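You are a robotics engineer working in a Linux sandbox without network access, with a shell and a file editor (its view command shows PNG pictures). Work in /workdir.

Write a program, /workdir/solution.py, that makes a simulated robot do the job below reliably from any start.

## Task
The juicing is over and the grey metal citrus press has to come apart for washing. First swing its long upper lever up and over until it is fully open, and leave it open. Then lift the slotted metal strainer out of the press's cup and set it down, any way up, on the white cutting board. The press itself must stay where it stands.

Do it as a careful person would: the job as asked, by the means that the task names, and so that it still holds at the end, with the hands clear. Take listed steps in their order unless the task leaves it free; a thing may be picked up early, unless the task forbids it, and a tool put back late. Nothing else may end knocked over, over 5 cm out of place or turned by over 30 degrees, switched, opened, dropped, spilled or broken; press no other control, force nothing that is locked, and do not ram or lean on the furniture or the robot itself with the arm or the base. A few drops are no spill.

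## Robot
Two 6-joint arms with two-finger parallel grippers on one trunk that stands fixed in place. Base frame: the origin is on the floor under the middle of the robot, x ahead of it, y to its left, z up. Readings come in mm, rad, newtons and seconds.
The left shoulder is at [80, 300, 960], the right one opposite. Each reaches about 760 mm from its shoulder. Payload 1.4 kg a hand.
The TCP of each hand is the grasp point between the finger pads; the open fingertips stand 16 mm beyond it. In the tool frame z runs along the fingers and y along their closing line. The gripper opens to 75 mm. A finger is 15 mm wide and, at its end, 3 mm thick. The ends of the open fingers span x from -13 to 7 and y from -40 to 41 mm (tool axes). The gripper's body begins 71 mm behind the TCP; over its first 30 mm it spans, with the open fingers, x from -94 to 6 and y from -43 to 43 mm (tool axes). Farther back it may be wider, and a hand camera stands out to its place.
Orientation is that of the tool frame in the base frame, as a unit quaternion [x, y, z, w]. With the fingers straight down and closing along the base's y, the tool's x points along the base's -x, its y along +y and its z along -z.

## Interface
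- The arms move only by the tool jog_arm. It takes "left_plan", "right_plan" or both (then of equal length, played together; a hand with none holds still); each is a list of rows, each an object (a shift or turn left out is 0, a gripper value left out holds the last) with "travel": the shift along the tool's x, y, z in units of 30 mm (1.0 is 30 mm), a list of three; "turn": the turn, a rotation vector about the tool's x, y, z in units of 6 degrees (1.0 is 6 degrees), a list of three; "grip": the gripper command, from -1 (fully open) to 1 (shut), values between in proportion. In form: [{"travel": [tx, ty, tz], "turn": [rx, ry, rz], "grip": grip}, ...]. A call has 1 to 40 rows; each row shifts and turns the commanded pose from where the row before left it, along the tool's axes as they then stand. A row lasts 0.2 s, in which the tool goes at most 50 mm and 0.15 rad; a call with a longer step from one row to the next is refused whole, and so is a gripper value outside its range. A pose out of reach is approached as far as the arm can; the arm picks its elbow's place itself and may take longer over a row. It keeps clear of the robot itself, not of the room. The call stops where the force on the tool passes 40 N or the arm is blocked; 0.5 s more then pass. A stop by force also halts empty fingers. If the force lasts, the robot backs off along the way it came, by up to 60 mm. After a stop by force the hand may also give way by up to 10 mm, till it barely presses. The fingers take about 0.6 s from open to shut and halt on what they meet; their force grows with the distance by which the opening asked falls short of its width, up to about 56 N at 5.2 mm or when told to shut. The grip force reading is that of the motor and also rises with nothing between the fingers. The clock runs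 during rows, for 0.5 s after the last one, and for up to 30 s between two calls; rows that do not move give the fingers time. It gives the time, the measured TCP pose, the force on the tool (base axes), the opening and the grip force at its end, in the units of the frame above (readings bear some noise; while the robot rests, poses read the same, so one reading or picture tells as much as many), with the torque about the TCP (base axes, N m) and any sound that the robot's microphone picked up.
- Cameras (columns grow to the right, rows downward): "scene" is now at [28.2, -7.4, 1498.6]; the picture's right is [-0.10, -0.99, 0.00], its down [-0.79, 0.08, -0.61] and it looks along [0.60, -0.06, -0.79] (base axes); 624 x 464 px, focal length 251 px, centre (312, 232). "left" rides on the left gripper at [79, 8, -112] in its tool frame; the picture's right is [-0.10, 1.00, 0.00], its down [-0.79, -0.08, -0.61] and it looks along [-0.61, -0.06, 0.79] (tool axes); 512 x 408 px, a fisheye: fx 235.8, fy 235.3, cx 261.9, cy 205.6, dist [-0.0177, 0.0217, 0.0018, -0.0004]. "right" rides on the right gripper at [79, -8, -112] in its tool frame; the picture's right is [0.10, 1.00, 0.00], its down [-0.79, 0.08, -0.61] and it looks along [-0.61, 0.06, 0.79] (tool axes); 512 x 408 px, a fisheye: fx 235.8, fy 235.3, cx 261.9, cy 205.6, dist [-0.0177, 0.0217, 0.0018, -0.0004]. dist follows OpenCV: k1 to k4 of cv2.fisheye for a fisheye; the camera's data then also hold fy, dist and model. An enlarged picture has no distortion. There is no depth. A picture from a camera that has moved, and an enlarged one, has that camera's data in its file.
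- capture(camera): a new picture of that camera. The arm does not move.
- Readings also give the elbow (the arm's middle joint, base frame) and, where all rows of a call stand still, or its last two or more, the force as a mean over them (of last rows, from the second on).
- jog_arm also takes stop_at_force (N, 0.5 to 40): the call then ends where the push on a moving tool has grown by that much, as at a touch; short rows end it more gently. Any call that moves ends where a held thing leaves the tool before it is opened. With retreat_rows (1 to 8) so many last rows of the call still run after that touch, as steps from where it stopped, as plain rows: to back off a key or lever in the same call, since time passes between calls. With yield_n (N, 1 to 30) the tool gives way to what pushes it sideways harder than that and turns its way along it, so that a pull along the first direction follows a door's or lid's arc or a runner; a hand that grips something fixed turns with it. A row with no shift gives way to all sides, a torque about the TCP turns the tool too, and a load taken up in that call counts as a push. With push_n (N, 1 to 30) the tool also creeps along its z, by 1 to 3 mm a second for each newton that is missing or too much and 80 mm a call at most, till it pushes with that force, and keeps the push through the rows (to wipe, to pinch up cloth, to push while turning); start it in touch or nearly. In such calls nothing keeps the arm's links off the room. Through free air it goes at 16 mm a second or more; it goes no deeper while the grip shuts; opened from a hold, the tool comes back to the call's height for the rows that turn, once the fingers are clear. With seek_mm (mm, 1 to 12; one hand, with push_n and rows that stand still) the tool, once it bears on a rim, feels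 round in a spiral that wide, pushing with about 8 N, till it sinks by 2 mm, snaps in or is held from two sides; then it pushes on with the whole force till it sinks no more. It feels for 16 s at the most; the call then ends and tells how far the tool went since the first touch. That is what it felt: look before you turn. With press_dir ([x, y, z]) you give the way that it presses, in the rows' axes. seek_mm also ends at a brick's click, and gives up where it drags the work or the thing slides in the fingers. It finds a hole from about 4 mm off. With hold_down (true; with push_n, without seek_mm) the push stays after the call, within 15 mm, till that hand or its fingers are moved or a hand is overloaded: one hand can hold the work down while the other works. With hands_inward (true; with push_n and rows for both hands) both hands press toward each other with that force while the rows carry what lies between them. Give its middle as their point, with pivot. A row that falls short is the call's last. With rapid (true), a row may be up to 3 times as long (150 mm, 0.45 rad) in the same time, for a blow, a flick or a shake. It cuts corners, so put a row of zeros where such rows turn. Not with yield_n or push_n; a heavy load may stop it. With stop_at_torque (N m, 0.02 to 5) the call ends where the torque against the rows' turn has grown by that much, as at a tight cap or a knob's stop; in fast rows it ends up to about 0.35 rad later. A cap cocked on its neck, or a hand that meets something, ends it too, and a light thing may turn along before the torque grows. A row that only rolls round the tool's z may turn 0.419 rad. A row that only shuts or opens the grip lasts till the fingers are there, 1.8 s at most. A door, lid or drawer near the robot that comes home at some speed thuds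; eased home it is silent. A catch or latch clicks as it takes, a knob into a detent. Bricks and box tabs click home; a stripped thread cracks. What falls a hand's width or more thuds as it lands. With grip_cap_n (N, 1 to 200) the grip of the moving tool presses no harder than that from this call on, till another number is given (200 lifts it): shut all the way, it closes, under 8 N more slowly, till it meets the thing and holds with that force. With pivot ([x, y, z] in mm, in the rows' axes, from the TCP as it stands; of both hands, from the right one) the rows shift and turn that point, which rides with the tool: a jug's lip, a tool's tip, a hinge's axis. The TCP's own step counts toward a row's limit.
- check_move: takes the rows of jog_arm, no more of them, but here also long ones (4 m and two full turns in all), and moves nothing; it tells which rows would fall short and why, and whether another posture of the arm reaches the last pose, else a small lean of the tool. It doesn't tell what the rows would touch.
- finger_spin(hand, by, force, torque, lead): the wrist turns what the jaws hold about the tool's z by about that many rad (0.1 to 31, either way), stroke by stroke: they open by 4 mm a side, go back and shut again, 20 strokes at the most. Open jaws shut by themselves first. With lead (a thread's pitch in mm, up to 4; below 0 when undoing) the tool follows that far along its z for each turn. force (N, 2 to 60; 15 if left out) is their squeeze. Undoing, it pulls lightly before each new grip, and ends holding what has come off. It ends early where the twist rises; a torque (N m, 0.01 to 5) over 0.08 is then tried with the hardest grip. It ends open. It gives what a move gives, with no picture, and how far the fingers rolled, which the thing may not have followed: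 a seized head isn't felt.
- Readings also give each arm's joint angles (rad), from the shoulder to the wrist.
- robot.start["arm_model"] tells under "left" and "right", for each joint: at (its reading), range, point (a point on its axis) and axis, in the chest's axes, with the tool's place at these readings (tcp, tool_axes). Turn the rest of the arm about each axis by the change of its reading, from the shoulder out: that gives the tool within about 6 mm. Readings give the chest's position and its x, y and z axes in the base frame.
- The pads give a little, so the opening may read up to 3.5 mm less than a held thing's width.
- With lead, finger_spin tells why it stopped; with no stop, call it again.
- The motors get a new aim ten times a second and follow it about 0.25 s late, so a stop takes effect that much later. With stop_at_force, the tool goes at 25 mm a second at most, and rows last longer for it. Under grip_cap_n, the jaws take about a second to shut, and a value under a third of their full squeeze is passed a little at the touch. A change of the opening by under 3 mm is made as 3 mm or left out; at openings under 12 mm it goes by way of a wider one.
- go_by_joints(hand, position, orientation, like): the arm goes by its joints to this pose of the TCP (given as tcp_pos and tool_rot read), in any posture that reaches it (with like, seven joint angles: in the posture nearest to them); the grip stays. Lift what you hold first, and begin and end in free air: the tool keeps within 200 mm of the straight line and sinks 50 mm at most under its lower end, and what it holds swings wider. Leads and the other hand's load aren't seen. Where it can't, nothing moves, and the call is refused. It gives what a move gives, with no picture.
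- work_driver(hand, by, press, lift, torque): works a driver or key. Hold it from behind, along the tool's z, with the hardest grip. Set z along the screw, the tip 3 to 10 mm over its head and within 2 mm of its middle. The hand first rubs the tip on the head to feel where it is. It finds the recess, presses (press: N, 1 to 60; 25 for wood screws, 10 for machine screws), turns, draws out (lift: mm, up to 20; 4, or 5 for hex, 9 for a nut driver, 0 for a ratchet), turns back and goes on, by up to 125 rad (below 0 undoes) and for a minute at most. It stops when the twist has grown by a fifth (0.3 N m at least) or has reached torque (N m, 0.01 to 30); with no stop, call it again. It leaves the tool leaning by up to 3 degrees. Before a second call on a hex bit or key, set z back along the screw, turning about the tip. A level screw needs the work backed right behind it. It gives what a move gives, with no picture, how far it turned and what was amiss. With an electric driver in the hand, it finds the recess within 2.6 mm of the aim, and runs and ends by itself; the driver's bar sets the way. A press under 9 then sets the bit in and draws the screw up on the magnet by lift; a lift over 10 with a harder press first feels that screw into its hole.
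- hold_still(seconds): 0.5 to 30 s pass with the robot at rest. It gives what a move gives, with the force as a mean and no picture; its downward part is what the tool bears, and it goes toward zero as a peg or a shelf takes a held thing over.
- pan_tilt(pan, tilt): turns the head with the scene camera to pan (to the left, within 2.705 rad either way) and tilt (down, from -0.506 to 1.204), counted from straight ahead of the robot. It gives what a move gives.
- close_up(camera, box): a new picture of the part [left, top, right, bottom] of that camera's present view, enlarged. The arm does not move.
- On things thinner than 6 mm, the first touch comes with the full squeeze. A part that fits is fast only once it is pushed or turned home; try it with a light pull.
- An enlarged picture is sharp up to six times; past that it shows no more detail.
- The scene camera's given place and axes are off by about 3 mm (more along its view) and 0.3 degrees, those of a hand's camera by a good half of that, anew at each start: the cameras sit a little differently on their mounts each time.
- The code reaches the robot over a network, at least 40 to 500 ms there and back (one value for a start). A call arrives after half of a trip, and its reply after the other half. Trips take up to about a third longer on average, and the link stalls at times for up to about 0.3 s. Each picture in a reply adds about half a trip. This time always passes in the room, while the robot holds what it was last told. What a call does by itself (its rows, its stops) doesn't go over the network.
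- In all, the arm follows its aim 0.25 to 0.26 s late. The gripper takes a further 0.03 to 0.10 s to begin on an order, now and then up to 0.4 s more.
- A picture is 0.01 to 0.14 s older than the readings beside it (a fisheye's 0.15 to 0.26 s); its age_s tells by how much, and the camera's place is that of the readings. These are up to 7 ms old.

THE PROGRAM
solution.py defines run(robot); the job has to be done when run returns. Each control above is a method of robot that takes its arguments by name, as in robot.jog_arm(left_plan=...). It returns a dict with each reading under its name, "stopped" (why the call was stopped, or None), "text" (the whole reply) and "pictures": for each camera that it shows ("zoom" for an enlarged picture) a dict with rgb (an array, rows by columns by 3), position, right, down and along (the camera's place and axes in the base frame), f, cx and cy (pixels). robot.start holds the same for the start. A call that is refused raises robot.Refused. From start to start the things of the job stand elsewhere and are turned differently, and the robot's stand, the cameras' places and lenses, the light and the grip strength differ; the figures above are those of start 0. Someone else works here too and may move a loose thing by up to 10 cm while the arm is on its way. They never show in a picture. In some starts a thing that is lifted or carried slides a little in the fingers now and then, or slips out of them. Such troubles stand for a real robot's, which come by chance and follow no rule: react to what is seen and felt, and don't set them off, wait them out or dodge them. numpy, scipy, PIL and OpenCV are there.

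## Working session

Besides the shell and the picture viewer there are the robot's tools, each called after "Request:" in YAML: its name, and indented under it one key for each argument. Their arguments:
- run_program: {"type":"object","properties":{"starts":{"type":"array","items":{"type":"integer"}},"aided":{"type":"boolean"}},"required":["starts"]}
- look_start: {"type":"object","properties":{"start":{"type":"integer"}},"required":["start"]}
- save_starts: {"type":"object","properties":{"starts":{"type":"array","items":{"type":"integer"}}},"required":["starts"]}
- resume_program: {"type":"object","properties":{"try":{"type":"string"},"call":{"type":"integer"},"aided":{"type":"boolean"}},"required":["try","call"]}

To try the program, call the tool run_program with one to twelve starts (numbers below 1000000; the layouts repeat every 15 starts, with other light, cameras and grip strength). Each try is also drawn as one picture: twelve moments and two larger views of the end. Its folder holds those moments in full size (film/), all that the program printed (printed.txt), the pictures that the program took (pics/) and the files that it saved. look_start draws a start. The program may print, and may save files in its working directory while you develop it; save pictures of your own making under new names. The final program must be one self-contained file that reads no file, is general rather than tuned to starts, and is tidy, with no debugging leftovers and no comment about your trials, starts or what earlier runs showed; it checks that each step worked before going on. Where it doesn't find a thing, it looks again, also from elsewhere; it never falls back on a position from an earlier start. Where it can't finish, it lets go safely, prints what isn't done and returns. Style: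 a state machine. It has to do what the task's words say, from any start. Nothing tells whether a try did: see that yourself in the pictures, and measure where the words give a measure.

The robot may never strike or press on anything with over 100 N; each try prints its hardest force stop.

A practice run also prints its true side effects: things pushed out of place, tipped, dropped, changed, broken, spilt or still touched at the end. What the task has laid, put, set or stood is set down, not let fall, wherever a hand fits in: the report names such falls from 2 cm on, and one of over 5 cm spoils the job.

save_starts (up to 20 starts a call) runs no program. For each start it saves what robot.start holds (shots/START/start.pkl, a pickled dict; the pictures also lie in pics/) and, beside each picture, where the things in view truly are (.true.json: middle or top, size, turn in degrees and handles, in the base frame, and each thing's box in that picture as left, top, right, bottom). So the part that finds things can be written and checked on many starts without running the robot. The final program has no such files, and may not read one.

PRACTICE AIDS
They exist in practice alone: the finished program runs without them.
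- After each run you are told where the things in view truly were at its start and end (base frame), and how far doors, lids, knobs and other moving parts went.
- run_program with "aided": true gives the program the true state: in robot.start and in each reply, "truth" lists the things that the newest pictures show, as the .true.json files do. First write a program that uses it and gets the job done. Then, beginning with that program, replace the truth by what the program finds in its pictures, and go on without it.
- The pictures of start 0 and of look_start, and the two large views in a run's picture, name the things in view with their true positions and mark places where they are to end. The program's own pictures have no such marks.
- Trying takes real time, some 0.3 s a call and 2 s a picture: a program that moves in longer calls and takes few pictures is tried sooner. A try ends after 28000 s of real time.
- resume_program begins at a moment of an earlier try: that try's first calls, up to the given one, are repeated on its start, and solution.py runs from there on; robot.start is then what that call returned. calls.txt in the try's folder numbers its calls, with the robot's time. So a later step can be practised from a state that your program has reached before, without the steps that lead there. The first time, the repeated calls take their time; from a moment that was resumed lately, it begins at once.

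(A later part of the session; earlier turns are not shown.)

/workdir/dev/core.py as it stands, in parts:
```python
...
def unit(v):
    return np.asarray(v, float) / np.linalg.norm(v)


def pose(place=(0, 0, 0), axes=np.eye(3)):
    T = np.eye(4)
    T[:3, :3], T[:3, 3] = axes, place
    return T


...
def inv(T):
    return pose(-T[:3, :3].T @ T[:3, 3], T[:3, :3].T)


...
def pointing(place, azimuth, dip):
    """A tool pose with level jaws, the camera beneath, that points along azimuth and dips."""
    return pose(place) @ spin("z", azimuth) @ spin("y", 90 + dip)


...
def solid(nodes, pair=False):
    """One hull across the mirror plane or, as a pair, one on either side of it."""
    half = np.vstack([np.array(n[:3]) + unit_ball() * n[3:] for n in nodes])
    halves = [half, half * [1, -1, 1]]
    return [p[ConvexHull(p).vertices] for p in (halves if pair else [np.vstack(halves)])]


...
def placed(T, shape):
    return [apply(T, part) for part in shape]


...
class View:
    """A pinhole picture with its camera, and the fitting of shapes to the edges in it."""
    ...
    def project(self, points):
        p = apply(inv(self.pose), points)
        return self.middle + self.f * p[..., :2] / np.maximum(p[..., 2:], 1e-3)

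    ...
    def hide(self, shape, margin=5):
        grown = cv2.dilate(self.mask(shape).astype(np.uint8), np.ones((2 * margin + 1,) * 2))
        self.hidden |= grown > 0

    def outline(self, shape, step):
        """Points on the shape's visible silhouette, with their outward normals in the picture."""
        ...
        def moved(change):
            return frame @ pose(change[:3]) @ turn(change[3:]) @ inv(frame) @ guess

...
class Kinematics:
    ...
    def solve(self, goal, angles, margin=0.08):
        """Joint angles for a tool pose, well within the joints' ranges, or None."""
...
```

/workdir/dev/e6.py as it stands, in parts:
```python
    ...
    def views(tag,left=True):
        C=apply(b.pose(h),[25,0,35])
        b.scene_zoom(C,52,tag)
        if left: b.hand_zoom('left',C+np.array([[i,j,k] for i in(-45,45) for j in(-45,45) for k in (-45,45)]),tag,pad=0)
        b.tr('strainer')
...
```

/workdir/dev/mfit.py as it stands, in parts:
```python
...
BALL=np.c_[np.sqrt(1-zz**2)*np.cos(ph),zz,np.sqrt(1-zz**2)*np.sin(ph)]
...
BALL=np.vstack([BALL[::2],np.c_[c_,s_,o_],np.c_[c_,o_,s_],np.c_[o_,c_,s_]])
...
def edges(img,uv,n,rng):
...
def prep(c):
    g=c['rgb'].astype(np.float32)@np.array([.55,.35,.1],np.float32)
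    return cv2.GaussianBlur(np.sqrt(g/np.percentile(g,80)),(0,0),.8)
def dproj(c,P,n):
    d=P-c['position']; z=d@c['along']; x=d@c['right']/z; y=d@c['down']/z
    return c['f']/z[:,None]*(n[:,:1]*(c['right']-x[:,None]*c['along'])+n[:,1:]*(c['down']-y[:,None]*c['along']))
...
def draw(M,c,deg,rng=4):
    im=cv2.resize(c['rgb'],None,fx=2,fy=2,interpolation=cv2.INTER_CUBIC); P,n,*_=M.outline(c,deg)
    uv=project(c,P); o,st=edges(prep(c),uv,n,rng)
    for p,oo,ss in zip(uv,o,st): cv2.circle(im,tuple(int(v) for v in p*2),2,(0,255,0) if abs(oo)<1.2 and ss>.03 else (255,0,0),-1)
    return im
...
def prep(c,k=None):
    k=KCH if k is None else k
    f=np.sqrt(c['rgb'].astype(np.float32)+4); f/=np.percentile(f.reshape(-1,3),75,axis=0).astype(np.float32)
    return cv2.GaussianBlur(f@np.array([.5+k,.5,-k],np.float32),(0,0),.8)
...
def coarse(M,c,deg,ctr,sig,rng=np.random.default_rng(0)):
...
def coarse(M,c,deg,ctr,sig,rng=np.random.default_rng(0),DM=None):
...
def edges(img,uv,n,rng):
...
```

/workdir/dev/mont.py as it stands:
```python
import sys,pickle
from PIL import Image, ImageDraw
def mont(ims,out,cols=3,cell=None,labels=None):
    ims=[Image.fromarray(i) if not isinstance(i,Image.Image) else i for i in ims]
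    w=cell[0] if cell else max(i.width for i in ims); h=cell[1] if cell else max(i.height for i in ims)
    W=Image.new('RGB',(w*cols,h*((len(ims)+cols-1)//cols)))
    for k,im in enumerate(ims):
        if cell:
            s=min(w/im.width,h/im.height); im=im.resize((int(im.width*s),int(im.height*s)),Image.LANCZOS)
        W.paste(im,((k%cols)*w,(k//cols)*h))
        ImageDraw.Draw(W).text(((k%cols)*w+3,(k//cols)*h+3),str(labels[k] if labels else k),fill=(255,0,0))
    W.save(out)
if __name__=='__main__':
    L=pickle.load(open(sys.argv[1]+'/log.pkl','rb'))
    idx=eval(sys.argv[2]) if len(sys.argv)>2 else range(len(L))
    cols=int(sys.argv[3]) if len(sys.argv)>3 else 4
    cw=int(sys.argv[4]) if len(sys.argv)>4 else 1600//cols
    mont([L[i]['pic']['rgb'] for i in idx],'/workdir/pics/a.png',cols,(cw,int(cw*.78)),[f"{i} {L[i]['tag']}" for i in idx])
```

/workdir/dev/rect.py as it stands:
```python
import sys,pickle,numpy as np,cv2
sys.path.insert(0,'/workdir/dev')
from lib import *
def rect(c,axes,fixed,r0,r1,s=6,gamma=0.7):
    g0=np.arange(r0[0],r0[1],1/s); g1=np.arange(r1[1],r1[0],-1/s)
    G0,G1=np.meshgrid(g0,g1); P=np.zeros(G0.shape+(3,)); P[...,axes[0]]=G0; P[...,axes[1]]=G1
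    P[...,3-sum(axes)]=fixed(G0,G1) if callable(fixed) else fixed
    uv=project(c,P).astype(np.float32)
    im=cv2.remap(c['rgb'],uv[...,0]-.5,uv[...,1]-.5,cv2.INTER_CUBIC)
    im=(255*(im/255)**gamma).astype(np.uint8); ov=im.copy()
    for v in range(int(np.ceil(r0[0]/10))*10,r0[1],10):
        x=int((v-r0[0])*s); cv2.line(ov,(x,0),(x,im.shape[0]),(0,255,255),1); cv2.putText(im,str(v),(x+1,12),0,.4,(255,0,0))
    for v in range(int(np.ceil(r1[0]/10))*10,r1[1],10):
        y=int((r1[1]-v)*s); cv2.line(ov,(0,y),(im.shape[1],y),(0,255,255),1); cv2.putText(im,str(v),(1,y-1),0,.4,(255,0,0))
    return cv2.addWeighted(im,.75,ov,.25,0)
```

Request:
resume_program:
  try: "runs/007_start1"
  call: 69
  aided: true

```text
start 1: the program ran to its end; ended at 108 s after 46 calls; force stops 0; side effects: strainer is still touched; picture: runs/008_start1/film.png
truly, at the start (base frame, mm): citrus press lever middle [526.0, 65.0, 994.0], turned to 143.0 degrees (shut 143.0, open 0.0); slotted strainer middle [528.0, 73.0, 962.0], turned 63.0 degrees; board top [474.0, -292.0, 921.0], turned -95.0 degrees; seasoning sachet middle [424.0, 270.0, 915.0], turned -140.0 degrees; avocado chunk middle [531.0, 275.0, 932.0]; tablespoon middle [524.0, 265.0, 972.0], turned -11.0 degrees; avocado chunk middle [534.0, 310.0, 936.0]; tomato piece middle [541.0, 266.0, 944.0]; dark blue dishcloth middle [454.0, 487.0, 919.0], its own corners [[598.0, 481.0, 914.0], [482.0, 625.0, 916.0], [318.0, 490.0, 913.0], [424.0, 356.0, 918.0]], 82% lying open; tomato piece middle [562.0, 292.0, 955.0]; avocado chunk middle [550.0, 348.0, 934.0]; tomato piece middle [558.0, 353.0, 959.0]; tomato piece middle [564.0, 336.0, 961.0]; avocado chunk middle [561.0, 284.0, 937.0]; tomato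 piece middle [572.0, 317.0, 954.0]; tomato piece middle [571.0, 366.0, 963.0]
truly, at the end (base frame, mm): citrus press lever middle [567.0, 148.0, 1040.0], turned to -0.0 degrees (shut 143.0, open 0.0); slotted strainer middle [435.0, -108.0, 1097.0], turned 42.0 degrees; board top [474.0, -292.0, 921.0], turned -95.0 degrees; lemon half middle [422.0, -198.0, 930.0]; seasoning sachet middle [424.0, 270.0, 915.0], turned -140.0 degrees; lemon middle [541.0, -207.0, 949.0], turned -65.0 degrees; tablespoon middle [524.0, 265.0, 972.0], turned -11.0 degrees; plastic board middle [474.0, -292.0, 915.0], turned -95.0 degrees; avocado chunk middle [534.0, 310.0, 936.0]; tomato piece middle [541.0, 266.0, 944.0]; avocado chunk middle [531.0, 275.0, 932.0]; citrus press middle [508.0, 34.0, 960.0], turned 63.0 degrees; tomato piece middle [558.0, 353.0, 959.0]; tomato piece middle [562.0, 292.0, 955.0]; tomato piece middle [559.0, 273.0, 953.0]; tomato piece middle [564.0, 336.0, 961.0]
truly, parts that move: citrus press lever turns from 143 (shut) to 0 (open) degrees: 143 at the start, -0 to 143 on the way, -0 at the end; bowl cupboard drawer slides from 0 (shut) to 380 (open) mm: 0 at the start, 0 to 0 on the way, 0 at the end; pepper mill head turns from 0 (shut) to 360 (open) degrees: 0 at the start, 0 to 0 on the way, 0 at the end
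z': [1061.0, 1151.0]}]
78.7 right [ 420.  -157.5 1117.3] err [-3.5 -3.1  0.1] [0.1 0.  0.1] None F [-2.7, 0.8, -1.0] gap 10.5 57.0 []
[{'name': 'slotted strainer', 'centre': [441.0, -119.0, 1104.0], 'size': [69.0, 89.0, 85.0], 'yaw': 39.0, 'tilt': 44, 'foot_top_z': [1043.0, 1166.0]}]
81.3 right [ 426.6 -162.6 1104.6] err [-1.  -1.9  5. ] [ 0.2 -0.7  0.5] None F [-2.4, 0.0, 1.4] gap 10.5 57.4 []
[{'name': 'slotted strainer', 'centre': [446.0, -122.0, 1102.0], 'size': [69.0, 89.0, 85.0], 'yaw': 37.0, 'tilt': 89, 'foot_top_z': [1054.0, 1150.0]}]
86.4 right [ 398.  -133.9 1118.7] err [-0.5 -4.5  1.5] [0.6 0.5 0.5] None F [2.9, -0.8, 1.0] gap 8.4 56.9 []
[{'name': 'slotted strainer', 'centre': [433.0, -111.0, 1103.0], 'size': [69.0, 89.0, 85.0], 'yaw': 47.0, 'tilt': 45, 'foot_top_z': [1041.0, 1166.0]}]
88.9 right [ 390.7 -128.6 1100.2] err [-1.5 -3.2  0.6] [0.3 0.5 0.2] None F [1.2, -0.8, -0.1] gap 8.4 56.5 []
[{'name': 'slotted strainer', 'centre': [430.0, -109.0, 1094.0], 'size': [69.0, 89.0, 85.0], 'yaw': 49.0, 'tilt': 91, 'foot_top_z': [1047.0, 1141.0]}]
91.0 right [ 398.5 -148.8 1097. ] err [-2.8 -3.1  0.4] [0.5 0.4 0.2] None F [-2.0, 0.4, -0.1] gap 8.4 56.9 []
[{'name': 'slotted strainer', 'centre': [422.0, -109.0, 1097.0], 'size': [69.0, 89.0, 85.0], 'yaw': 79.0, 'tilt': 90, 'foot_top_z': [1051.0, 1142.0]}]
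97.3 right [ 448.6 -159.9 1103.8] err [-1.  -1.2  7.2] [ 0.5 -1.4  0.4] None F [-2.0, 1.4, -0.5] gap 8.4 56.9 []
[{'name': 'slotted strainer', 'centre': [445.0, -112.0, 1106.0], 'size': [69.0, 89.0, 85.0], 'yaw': 75.0, 'tilt': 88, 'foot_top_z': [1060.0, 1152.0]}]
['right hand out of reach, approached as far as the arm can: row 9 (row 9: joint 4 at its end (1 is at the shoulder); short by 2.0 mm and 0.07 rad)']
100.0 right [ 434.3 -160.4 1107.2] err [10.2 -3.1 -4.5] [ 3.4 31.   4.5] None F [4.2, -2.5, -1.8] gap 8.4 56.9 []
[{'name': 'slotted strainer', 'centre': [437.0, -115.0, 1103.0], 'size': [69.0, 89.0, 85.0], 'yaw': 73.0, 'tilt': 32, 'foot_top_z': [1039.0, 1167.0]}]
103.1 right [ 425.8 -123.5 1144.9] err [-3.7 -0.1  5.9] [ 0.7 -0.4 -0.9] None F [-6.8, -3.0, -7.4] gap 8.4 57.3 []
[{'name': 'slotted strainer', 'centre': [437.0, -112.0, 1105.0], 'size': [69.0, 89.0, 85.0], 'yaw': 41.0, 'tilt': 47, 'foot_top_z': [1049.0, 1160.0]}]
106.4 left [ 334.2  300.9 1129. ] err [ 4.2  0.9 -1. ] [ 0.1  0.7 -0.2] None F [3.0, -1.7, 1.9] gap 35.7 0.0 []
107.8 right [ 416.9 -129.1 1130.9] err [-3.1  0.9  0.9] [-0.3  0.3 -0.6] None F [1.1, 0.6, 2.6] gap 8.4 57.4 []
```

```bash
cd /workdir/dev; cut -c1-200 ../runs/008_start1/printed.txt | head -24; python mont.py ../runs/008_start1 "range(0,12)" 4 450
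```

```text
65.7 right [ 420.2 -132.7 1134.5] err [ 0.2 -2.7  4.5] [ 0.2 -0.8  0.7] None F [2.8, 1.6, 1.4] gap 11.4 57.4 []
69.4 left [ 360.3  -44.9 1201.2] err [-0.8 -0.  -0.4] [-0.1 -0.2  0.9] None F [-2.9, 4.7, -5.1] gap 35.7 0.1 []
[{'name': 'slotted strainer', 'centre': [443.0, -105.0, 1106.0], 'size': [69.0, 89.0, 85.0], 'yaw': 45.0, 'tilt': 9, 'foot_top_z': [1057.0, 1154.0]}]
["left hand out of reach, approached as far as the arm can: row 2 (row 2: the arm can't take that pose from this posture; short by 12.0 mm and 0.087 rad)"]
70.8 left [ 365.9  -53.6 1215.8] err [-20.   16.1 -24.1] [-13.2 -13.4   0.1] None F [-1.2, 1.6, -1.9] gap 35.7 0.1 []
[{'name': 'slotted strainer', 'centre': [443.0, -105.0, 1106.0], 'size': [69.0, 89.0, 85.0], 'yaw': 45.0, 'tilt': 9, 'foot_top_z': [1057.0, 1154.0]}]
["left hand out of reach, approached as far as the arm can: row 3 (row 3: the arm can't take that pose from this posture; short by 6.0 mm and 0.052 rad)"]
72.3 left [ 387.2  -39.7 1210.4] err [-30.3 -18.1   0. ] [ 0.9  0.4 20.8] None F [-1.2, 2.0, -1.4] gap 35.7 0.2 []
[{'name': 'slotted strainer', 'centre': [442.0, -105.0, 1105.0], 'size': [69.0, 89.0, 85.0], 'yaw': 45.0, 'tilt': 9, 'foot_top_z': [1057.0, 1154.0]}]
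["left hand out of reach, approached as far as the arm can: row 1 (row 1: the arm can't take that pose from this posture; short by 10.0 mm and 0.105 rad)"]
73.5 left [ 387.1  -39.8 1210.6] err [-69.4  -3.4 -15.8] [-9.4 -1.1 45.4] None F [-1.2, 0.5, -0.9] gap 35.7 0.1 []
[{'name': 'slotted strainer', 'centre': [442.0, -105.0, 1105.0], 'size': [69.0, 89.0, 85.0], 'yaw': 45.0, 'tilt': 10, 'foot_top_z': [1056.0, 1154.0]}]
["left hand out of reach, approached as far as the arm can: row 1 (row 1: the arm can't take that pose from this posture; short by 11.0 mm and 0.087 rad)"]
74.5 left [ 387.1  -39.8 1210.6] err [ -1.5  -1.  -22.9] [-8.  -4.5  0.5] None F [-1.6, 0.9, -0.9] gap 35.7 0.1 []
76.1 right [ 411.1 -144.9 1124.1] err [-0.3 -3.4 -0.4] [0.  0.3 0.3] None F [4.2, 1.7, 1.7] gap 10.5 56.8 []
[{'name': 'slotted strainer', 'centre': [438.0, -114.0, 1106.0], 'size': [69.0, 89.0, 85.0], 'yaw': 45.0, 'tilt': 3, 'foot_top_z': [1061.0, 1151.0]}]
78.7 right [ 420.  -157.5 1117.3] err [-3.5 -3.1  0.1] [0.1 0.  0.1] None F [-2.7, 0.8, -1.0] gap 10.5 57.0 []
[{'name': 'slotted strainer', 'centre': [441.0, -119.0, 1104.0], 'size': [69.0, 89.0, 85.0], 'yaw': 39.0, 'tilt': 44, 'foot_top_z': [1043.0, 1166.0]}]
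81.3 right [ 426.6 -162.6 1104.6] err [-1.  -1.9  5. ] [ 0.2 -0.7  0.5] None F [-2.4, 0.0, 1.4] gap 10.5 57.4 []
[{'name': 'slotted strainer', 'centre': [446.0, -122.0, 1102.0], 'size': [69.0, 89.0, 85.0], 'yaw': 37.0, 'tilt': 89, 'foot_top_z': [1054.0, 1150.0]}]
86.4 right [ 398.  -133.9 1118.7] err [-0.5 -4.5  1.5] [0.6 0.5 0.5] None F [2.9, -0.8, 1.0] gap 8.4 56.9 []
[{'name': 'slotted strainer', 'centre': [433.0, -111.0, 1103.0], 'size': [69.0, 89.0, 85.0], 'yaw': 47.0, 'tilt': 45, 'foot_top_z': [1041.0, 1166.0]}]
88.9 right [ 390.7 -128.6 1100.2] err [-1.5 -3.2  0.6] [0.3 0.5 0.2] None F [1.2, -0.8, -0.1] gap 8.4 56.5 []
[{'name': 'slotted strainer', 'centre': [430.0, -109.0, 1094.0], 'size': [69.0, 89.0, 85.0], 'yaw': 49.0, 'tilt': 91, 'foot_top_z': [1047.0, 1141.0]}]
```

View /workdir/pics/a.png

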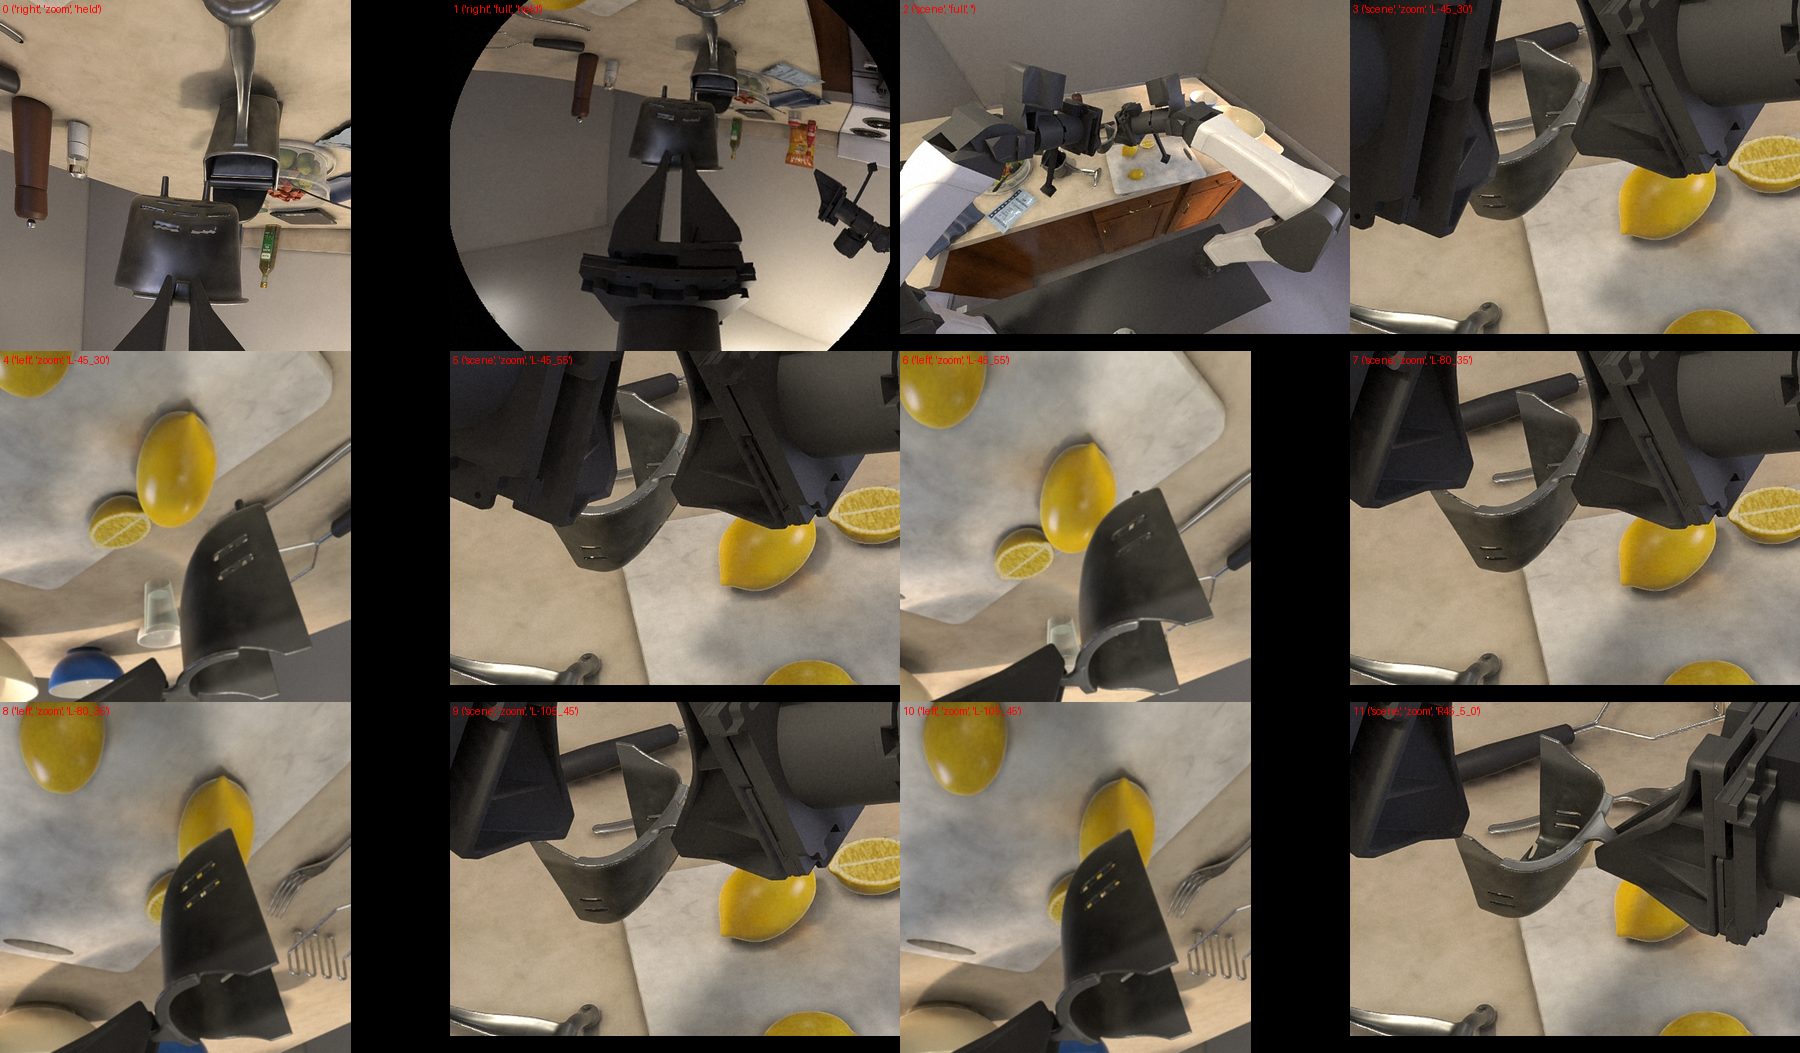

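```bash
cd /workdir/dev; python mont.py ../runs/008_start1 "[12,13,14,15,16,17,18,19,20,21,22,23,24,25,27,28]" 4 450
```

```text
(no output)
```

View /workdir/pics/a.png

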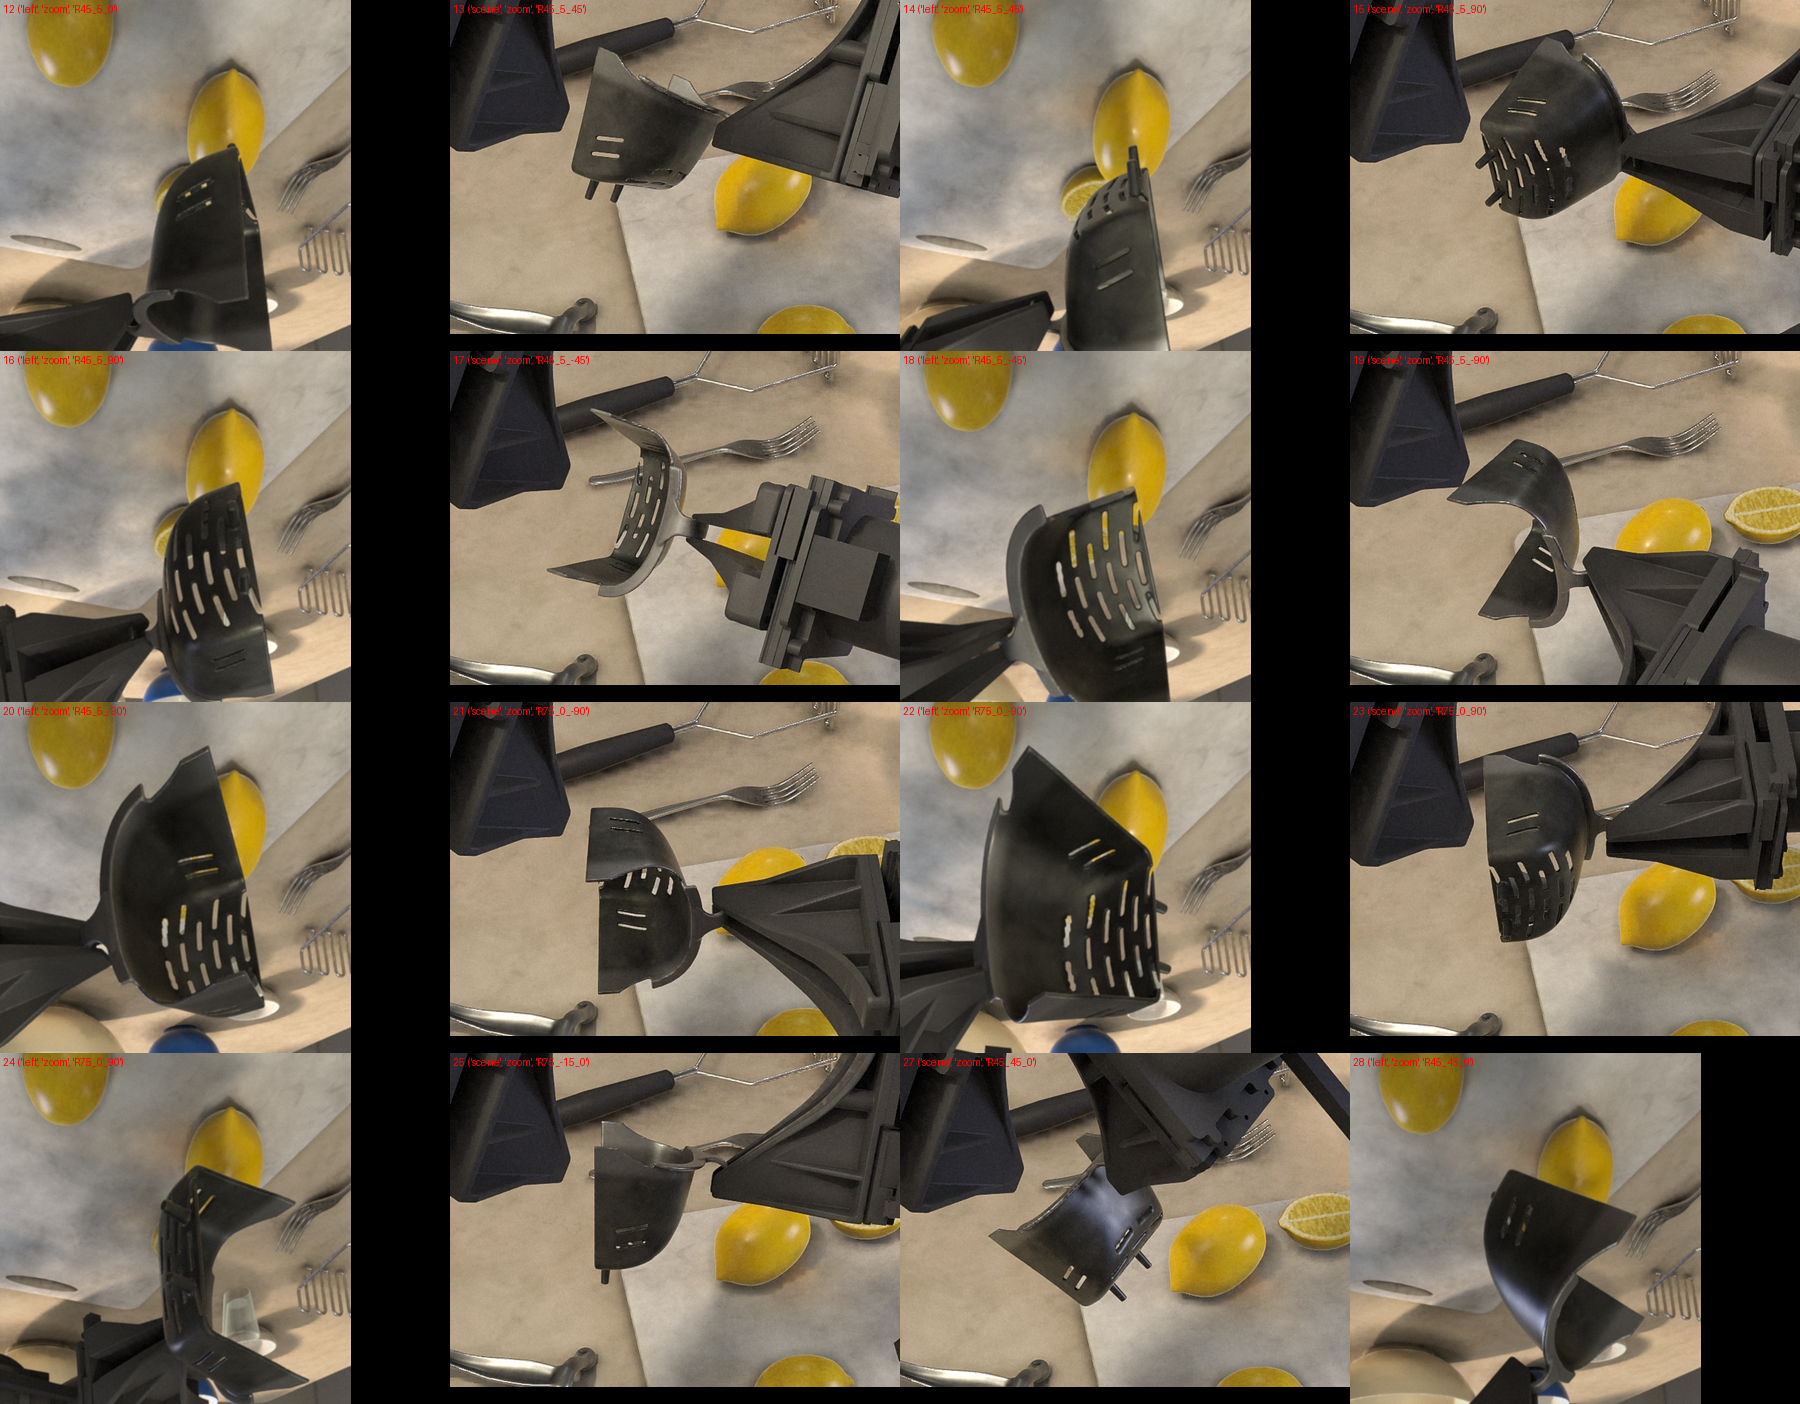

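```bash
cd /workdir/dev; cat > s0.py <<'E'
import pickle,numpy as np
from core import *
from rect import rect
from mont import mont
np.set_printoptions(suppress=True,precision=1,linewidth=220)
L=pickle.load(open('../runs/008_start1/log.pkl','rb'))
def hand(l,h='right'): return pose(l[h+'_tcp_pos'],Rotation.from_quat(l[h+'_tool_rot']).as_matrix())
def spose(l):
    g=l['right_finger_gap']; sl=9 if g>11 else 19 if g>10 else 29
    H=hand(l); R=(H@inv(pointing((0,0,0),180,27-sl)))[:3,:3]
    tr=[t for t in l['truth'] if 'strainer' in t['name']]
    if not tr: return None
    return pose(np.array(tr[0]['centre'])-R@[44.7,0,52],R)
def loc(c,S):
    F=S[:3,:3]; return dict(c,position=(np.array(c['position'])-S[:3,3])@F,right=np.array(c['right'])@F,down=np.array(c['down'])@F,along=np.array(c['along'])@F)
if __name__=='__main__':
    for i,l in enumerate(L):
        S=spose(l)
        if S is not None: print(i,l['tag'],unit(loc(l['pic'],S)['position']-[44.7,0,52])*10, np.degrees(np.arccos(S[2,2])).round(),[t['tilt'] for t in l['truth'] if 'strainer' in t['name']])
    ims=[rect(loc(L[25]['pic'],spose(L[25])),(0,2),lambda a,b:0*a,(-10,100),(-5,110),5),
    rect(loc(L[25]['pic'],spose(L[25])),(0,2),lambda a,b:0*a-36,(-10,100),(-5,110),5),
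    rect(loc(L[17]['pic'],spose(L[17])),(0,1),82,(-10,100),(-55,55),5),
    rect(loc(L[27]['pic'],spose(L[27])),(1,2),40,(-55,55),(-5,110),5),
    rect(loc(L[22]['pic'],spose(L[22])),(1,2),lambda a,b:26-b*.17,(-55,55),(-5,110),5),
    rect(loc(L[0]['pic'],spose(L[0])),(1,2),50,(-55,55),(-5,110),5)]
    mont(ims,'../pics/a.png',3)
E
python s0.py
```

```text
0 ('right', 'zoom', 'held') [ 9.9  0.5 -1.1] 8.0 [7]
1 ('right', 'full', 'held') [ 9.9  0.5 -1.1] 8.0 [7]
2 ('scene', 'full', '') [ 5.  -6.1  6.2] 8.0 [8]
3 ('scene', 'zoom', 'L-45_30') [ 5.  -6.1  6.2] 8.0 [8]
4 ('left', 'zoom', 'L-45_30') [ 0.8 -9.4  3.2] 8.0 [9]
5 ('scene', 'zoom', 'L-45_55') [ 5.  -6.1  6.2] 8.0 [9]
6 ('left', 'zoom', 'L-45_55') [ 0.9 -9.   4.3] 8.0 [9]
7 ('scene', 'zoom', 'L-80_35') [ 4.9 -6.1  6.2] 8.0 [9]
8 ('left', 'zoom', 'L-80_35') [-1.4 -8.7  4.6] 8.0 [9]
9 ('scene', 'zoom', 'L-105_45') [ 4.9 -6.1  6.2] 8.0 [10]
10 ('left', 'zoom', 'L-105_45') [-1.5 -8.7  4.6] 8.0 [10]
11 ('scene', 'zoom', 'R45_5_0') [ 3.6 -6.2  7. ] 3.0 [3]
12 ('left', 'zoom', 'R45_5_0') [-2.6 -8.8  4.1] 3.0 [3]
13 ('scene', 'zoom', 'R45_5_45') [ 4.4 -9.   0.8] 45.0 [44]
14 ('left', 'zoom', 'R45_5_45') [-1.5 -9.3 -3.4] 45.0 [44]
15 ('scene', 'zoom', 'R45_5_90') [ 5.1 -6.5 -5.6] 89.0 [89]
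16 ('left', 'zoom', 'R45_5_90') [-0.7 -4.4 -8.9] 89.0 [89]
17 ('scene', 'zoom', 'R45_5_-45') [4.7 0.2 8.8] 45.0 [45]
18 ('left', 'zoom', 'R45_5_-45') [-1.8 -3.   9.4] 45.0 [45]
19 ('scene', 'zoom', 'R45_5_-90') [4.7 6.6 5.9] 90.0 [91]
20 ('left', 'zoom', 'R45_5_-90') [-1.7  4.9  8.6] 90.0 [91]
21 ('scene', 'zoom', 'R75_0_-90') [0.5 7.  7.1] 89.0 [90]
22 ('left', 'zoom', 'R75_0_-90') [-6.4  4.6  6.2] 89.0 [90]
23 ('scene', 'zoom', 'R75_0_90') [-0.  -6.9 -7.2] 89.0 [88]
24 ('left', 'zoom', 'R75_0_90') [-6.5 -4.2 -6.3] 89.0 [88]
25 ('scene', 'zoom', 'R75_-15_0') [-0.5 -9.8  2.1] 32.0 [32]
26 ('left', 'zoom', 'R75_-15_0') [-6.8 -7.3 -0.4] 32.0 [32]
27 ('scene', 'zoom', 'R45_45_0') [ 7.7 -6.1  1.8] 46.0 [47]
28 ('left', 'zoom', 'R45_45_0') [ 1.6 -8.8  4.5] 46.0 [47]
```

View /workdir/pics/a.png

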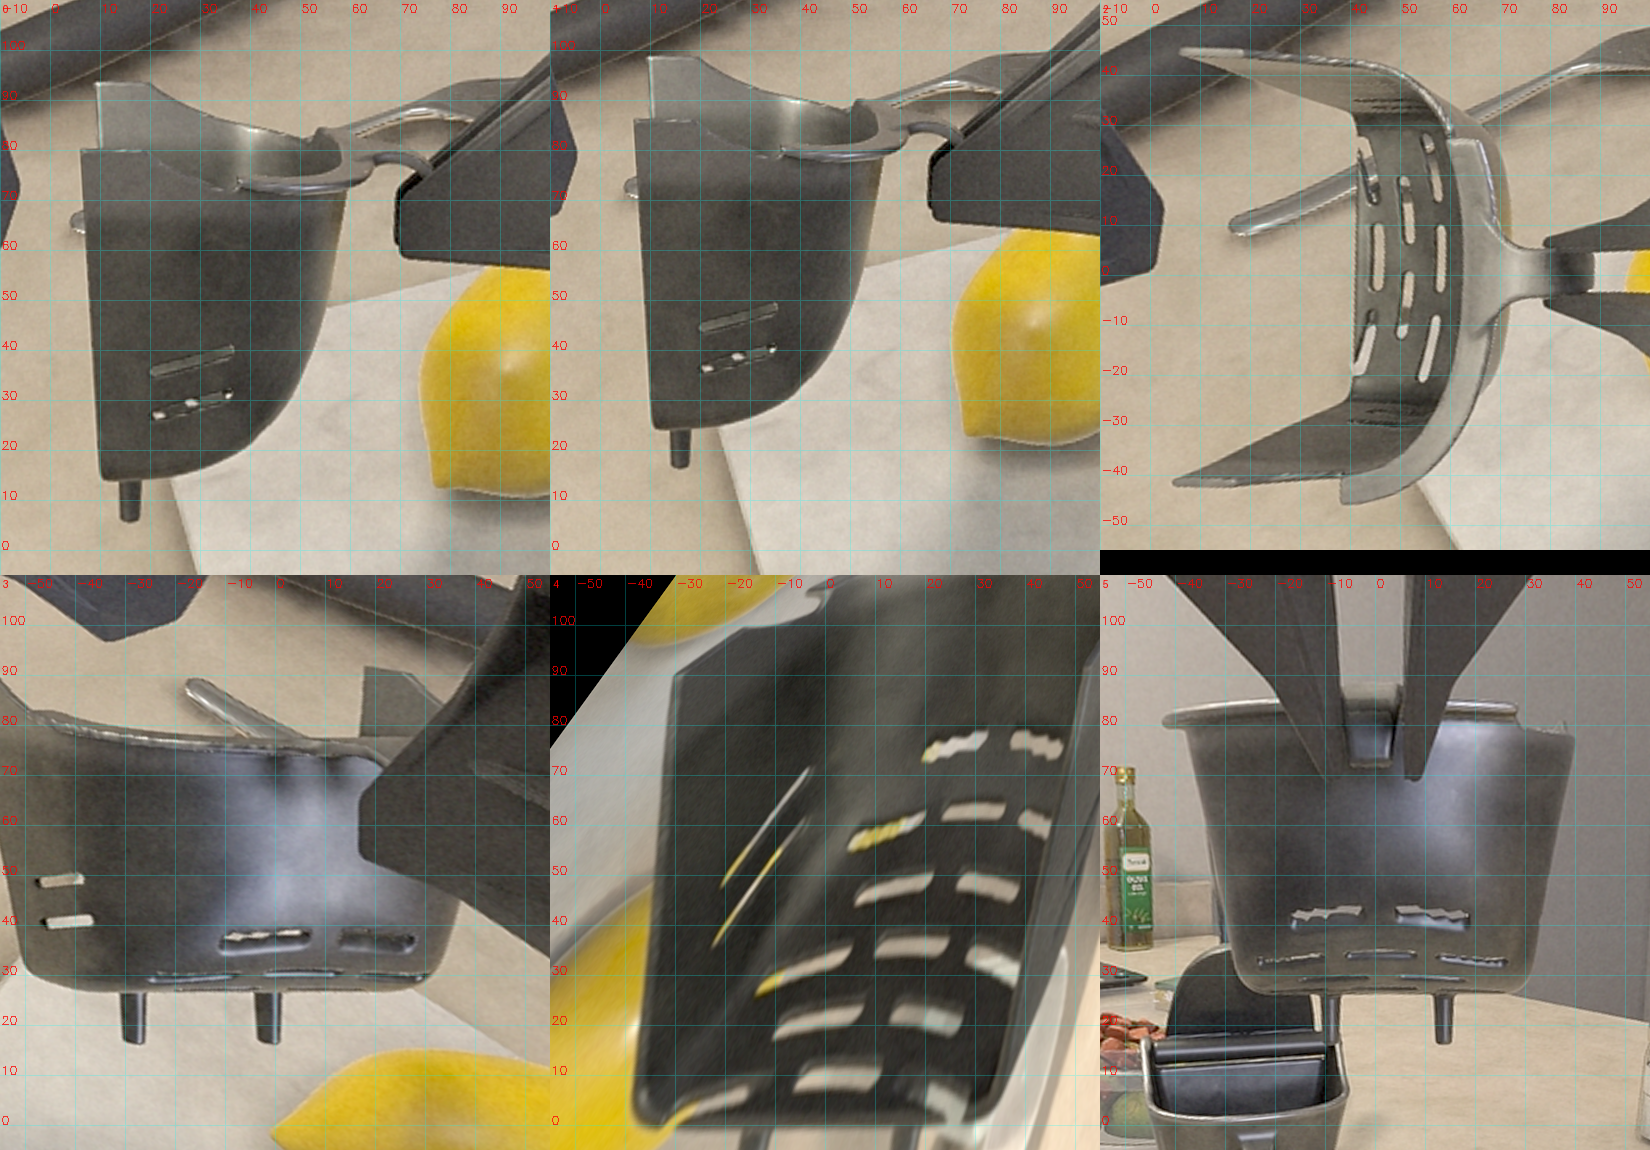

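```bash
cd /workdir/dev; cat > s1.py <<'E'
import mfit,pickle,numpy as np,cv2
from mfit import Model,BALL,prep,edges,dproj,moved,coarse,draw,project
from s0 import L,spose,loc,hand
import core
from mont import mont
np.set_printoptions(suppress=True,precision=1,linewidth=220)
class GModel(Model):
    def __init__(s,tables):
        s.tables=tables; s.x=np.concatenate([np.array(v[2],float) for v in tables.values()]); s.parts=[]; n=0; s.span={}
        for name,(kind,mov,nodes) in tables.items():
            ids=list(range(n,n+len(nodes))); s.span[name]=ids
            if isinstance(kind,str):
                groups=[(g,'pair' in kind) for g in ([ids] if 'hull' in kind else [ids[i:i+2] for i in range(len(ids)-1)])]
            else: groups=[([n+i for i in g],p) for g,p in kind]
            n+=len(nodes)
            for g,pair in groups:
                for sides in ([(1,),(-1,)] if pair else [(1,-1)]):
                    node=np.concatenate([np.full(len(BALL),i) for i in g for _ in sides])
                    sg=np.concatenate([np.full(len(BALL),sd) for i in g for sd in sides])
                    s.parts.append((name,mov,node,sg,np.tile(BALL,(len(g)*len(sides),1))))
r=(1,1,1)
T=dict(
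shell=([([0,1,2,3],True),([2,3,4,5,6],True),([3,5,6,7,8,9,10,11,12],True),([10,11,12,13,14],False),([4,6,9,12,14,15],False)],None,
 [(11,39.5,91,*r),(23,39.5,90.5,*r),(11.5,38.5,82,*r),(37,38,82,*r),(15,28,26,1,3,3),(34,30,45,4,2,6),(24,26,29,4,4,4),
  (49,29,80,5,5,1),(43,24,48,7,6,9),(33,21,32,7,6,6),(57,14,80,3,5,1),(49,12,50,6,6,10),(36,11,33,9,6,8),(58,2,80,3,2,1),(46,2,44,9,2,13),(17,10,23,3,5,2)]),
flange=('pair',None,[(41,41,81.5,1,3.5,1.3),(52,36,81.5,3.5,3.5,1.3),(59,25,81.5,3.5,3.5,1.3),(62.5,12,81.5,3.5,3.5,1.3),(63.5,0,81.5,3.5,3.5,1.3)]),
tab=('chain',None,[(64,9,81.5,1.2,1.6,1.3),(71,4.5,81.5,1.9,1,1),(77,4.5,76.5,1,1,1),(78,3.5,69,1.2,.7,1.6)]),
peg=('pair hull',None,[(19,13,11,2,2,1),(19,13,22,2.3,2.3,1)]))
def bundle(M,views,x0,sched,prior=3.):
    ctr=np.array([45,0,52.]); N=M.x.size
    for rng,free in sched:
        nv=len(views); Hh=np.zeros((N+6*nv,)*2); g=np.zeros(N+6*nv); stats=[]
        for vi,v in enumerate(views):
            c=v['c']; v.setdefault('img',prep(c)); P,n,JM,mv,_=M.outline(c,0,jac=free,hide=v['hide'])
            o,st=edges(v['img'],project(c,P),n,rng); G=dproj(c,P,n)
            w=np.clip(st/.1,0,1)**2/(1+(o/(rng/4))**2)**2/(rng/4)**2
            J=np.c_[G,np.cross(P-ctr,G)]; idx=i6=np.arange(N+6*vi,N+6*vi+6)
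            if free: J=np.c_[np.einsum('ni,nij->nj',G,JM),J]; idx=np.r_[np.arange(N),idx]
            Hh[np.ix_(idx,idx)]+=J.T@(J*w[:,None]); g[idx]+=J.T@(w*o); stats.append(np.mean((abs(o)<1.2)&(st>.03)))
            Hh[i6,i6]+=np.r_[[1/9]*3,[1/.03**2]*3]
            if v['scene']:
                al=c['along']; e=(c['position']-v['p0'])@al
                Hh[np.ix_(i6[:3],i6[:3])]+=np.outer(al,al)*5; g[i6[:3]]+=al*e*5
        pw=np.full(N,1/prior**2)*20
        Hh[np.arange(N),np.arange(N)]+=pw+10; g[:N]+=pw*(x0-M.x).ravel()
        d=np.linalg.solve(Hh,g)
        if free:
            M.x=M.x+d[:N].reshape(-1,6); M.x[:,3:]=np.maximum(M.x[:,3:],.5); M.x[:,1]=np.maximum(M.x[:,1],0)
        for vi,v in enumerate(views): v['c']=moved(v['c'],d[N+6*vi:N+6*vi+6],ctr)
    print(rng,free,np.round(np.mean(stats),3),np.round(stats,2))
FINGER=[(-4,1.5,15,1,1.5,1),(4,1.5,15,1,1.5,1),(-27,5,-10,1,5,1),(6,5,-10,1,5,1),(-65,12,-45,1,12,1),(7,12,-45,1,12,1)]
def fingers(gap): return core.solid([(n[0],n[1]+gap/2,*n[2:]) for n in FINGER],pair=True)
if __name__=='__main__':
    M=GModel(T); views=[]
    for i in [0,4,6,8,9,11,12,13,14,15,16,17,18,19,20,21,22,23,24,25,26,27,28]:
        l=L[i]; c=loc(l['pic'],spose(l)); V=core.View(l['pic']); V.hide(core.placed(hand(l),fingers(l['right_finger_gap'])),4)
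        p0=c['position'].copy()
        c=coarse(M,c,0,np.array([45,0,52.]),[6,6,6,.04,.04,.04])
        views.append(dict(c=c,hide=V.hidden.astype(np.uint8),scene=l['tag'][0]=='scene',p0=p0))
    x0=M.x.copy()
    bundle(M,views,x0,[(10,0)]*6); bundle(M,views,x0,[(12,1)]*6); bundle(M,views,x0,[(8,1)]*10); bundle(M,views,x0,[(5,1)]*10+[(3,1)]*5)
    for n,ids in M.span.items(): print(n); print(M.x[ids])
    pickle.dump(({n:(v[0],v[1],M.x[M.span[n]].tolist()) for n,v in T.items()},views),open('s1.pkl','wb'))
    mont([draw(M,v['c'],0) for v in views],'../pics/a.png',6,(330,300))
E
time OMP_NUM_THREADS=1 python s1.py
```

```text
10 0 0.486 [0.4 0.5 0.5 0.6 0.4 0.5 0.5 0.4 0.7 0.4 0.5 0.4 0.8 0.4 0.5 0.4 0.5 0.5 0.3 0.5 0.4 0.5 0.6]
12 1 0.565 [0.4 0.6 0.6 0.7 0.5 0.6 0.6 0.6 0.7 0.4 0.6 0.4 0.7 0.7 0.5 0.6 0.4 0.6 0.4 0.7 0.4 0.6 0.6]
8 1 0.679 [0.4 0.7 0.7 0.7 0.7 0.6 0.7 0.7 0.8 0.5 0.8 0.4 0.8 0.8 0.7 0.8 0.5 0.8 0.5 0.8 0.7 0.8 0.6]
3 1 0.717 [0.4 0.8 0.8 0.8 0.7 0.7 0.8 0.7 0.8 0.6 0.8 0.5 0.8 0.8 0.7 0.8 0.5 0.9 0.5 0.8 0.8 0.8 0.7]
shell
[[10.5 39.9 90.9  1.7  0.9  0.7]
 [21.1 40.3 89.9  0.5  0.5  0.8]
 [10.9 38.7 81.9  1.5  0.5  1.7]
 [37.7 39.1 81.8  1.1  0.9  1. ]
 [14.6 29.9 26.5  1.8  1.6  2.4]
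 [34.  30.  45.   4.   2.   6. ]
 [26.  27.5 28.2  5.7  4.6  3.8]
 [49.9 29.5 80.   5.8  5.2  1.1]
 [43.5 24.6 47.2  7.   6.   9.8]
 [34.1 23.5 31.9  8.   8.6  5.1]
 [57.7 13.7 79.9  3.4  4.8  1.2]
 [48.9 12.2 51.   6.5  5.9  9.4]
 [37.2 12.9 34.5 10.4  6.6  6.6]
 [58.3  2.  80.2  3.4  2.   1.3]
 [44.5  2.1 45.   8.   2.  12.3]
 [16.7 10.  23.5  3.4  5.   0.5]]
flange
[[40.5 41.2 80.5  1.2  3.7  0.9]
 [52.2 36.7 80.7  3.8  4.4  0.5]
 [59.  24.9 80.8  3.7  3.6  1.4]
 [62.6 12.1 81.3  2.6  3.8  1.6]
 [63.7  0.  81.4  3.3  3.5  1.2]]
tab
[[63.8  9.  81.1  1.2  1.7  1.6]
 [70.3  3.9 80.7  1.5  0.8  1. ]
 [76.9  4.4 76.4  1.   0.9  0.9]
 [78.2  3.6 68.7  1.4  0.8  1.8]]
peg
[[18.3 12.9 12.1  1.9  2.   0.6]
 [18.3 12.9 22.   2.3  2.4  1. ]]
real	0m17.424s
user	0m16.968s
sys	0m0.391s
```

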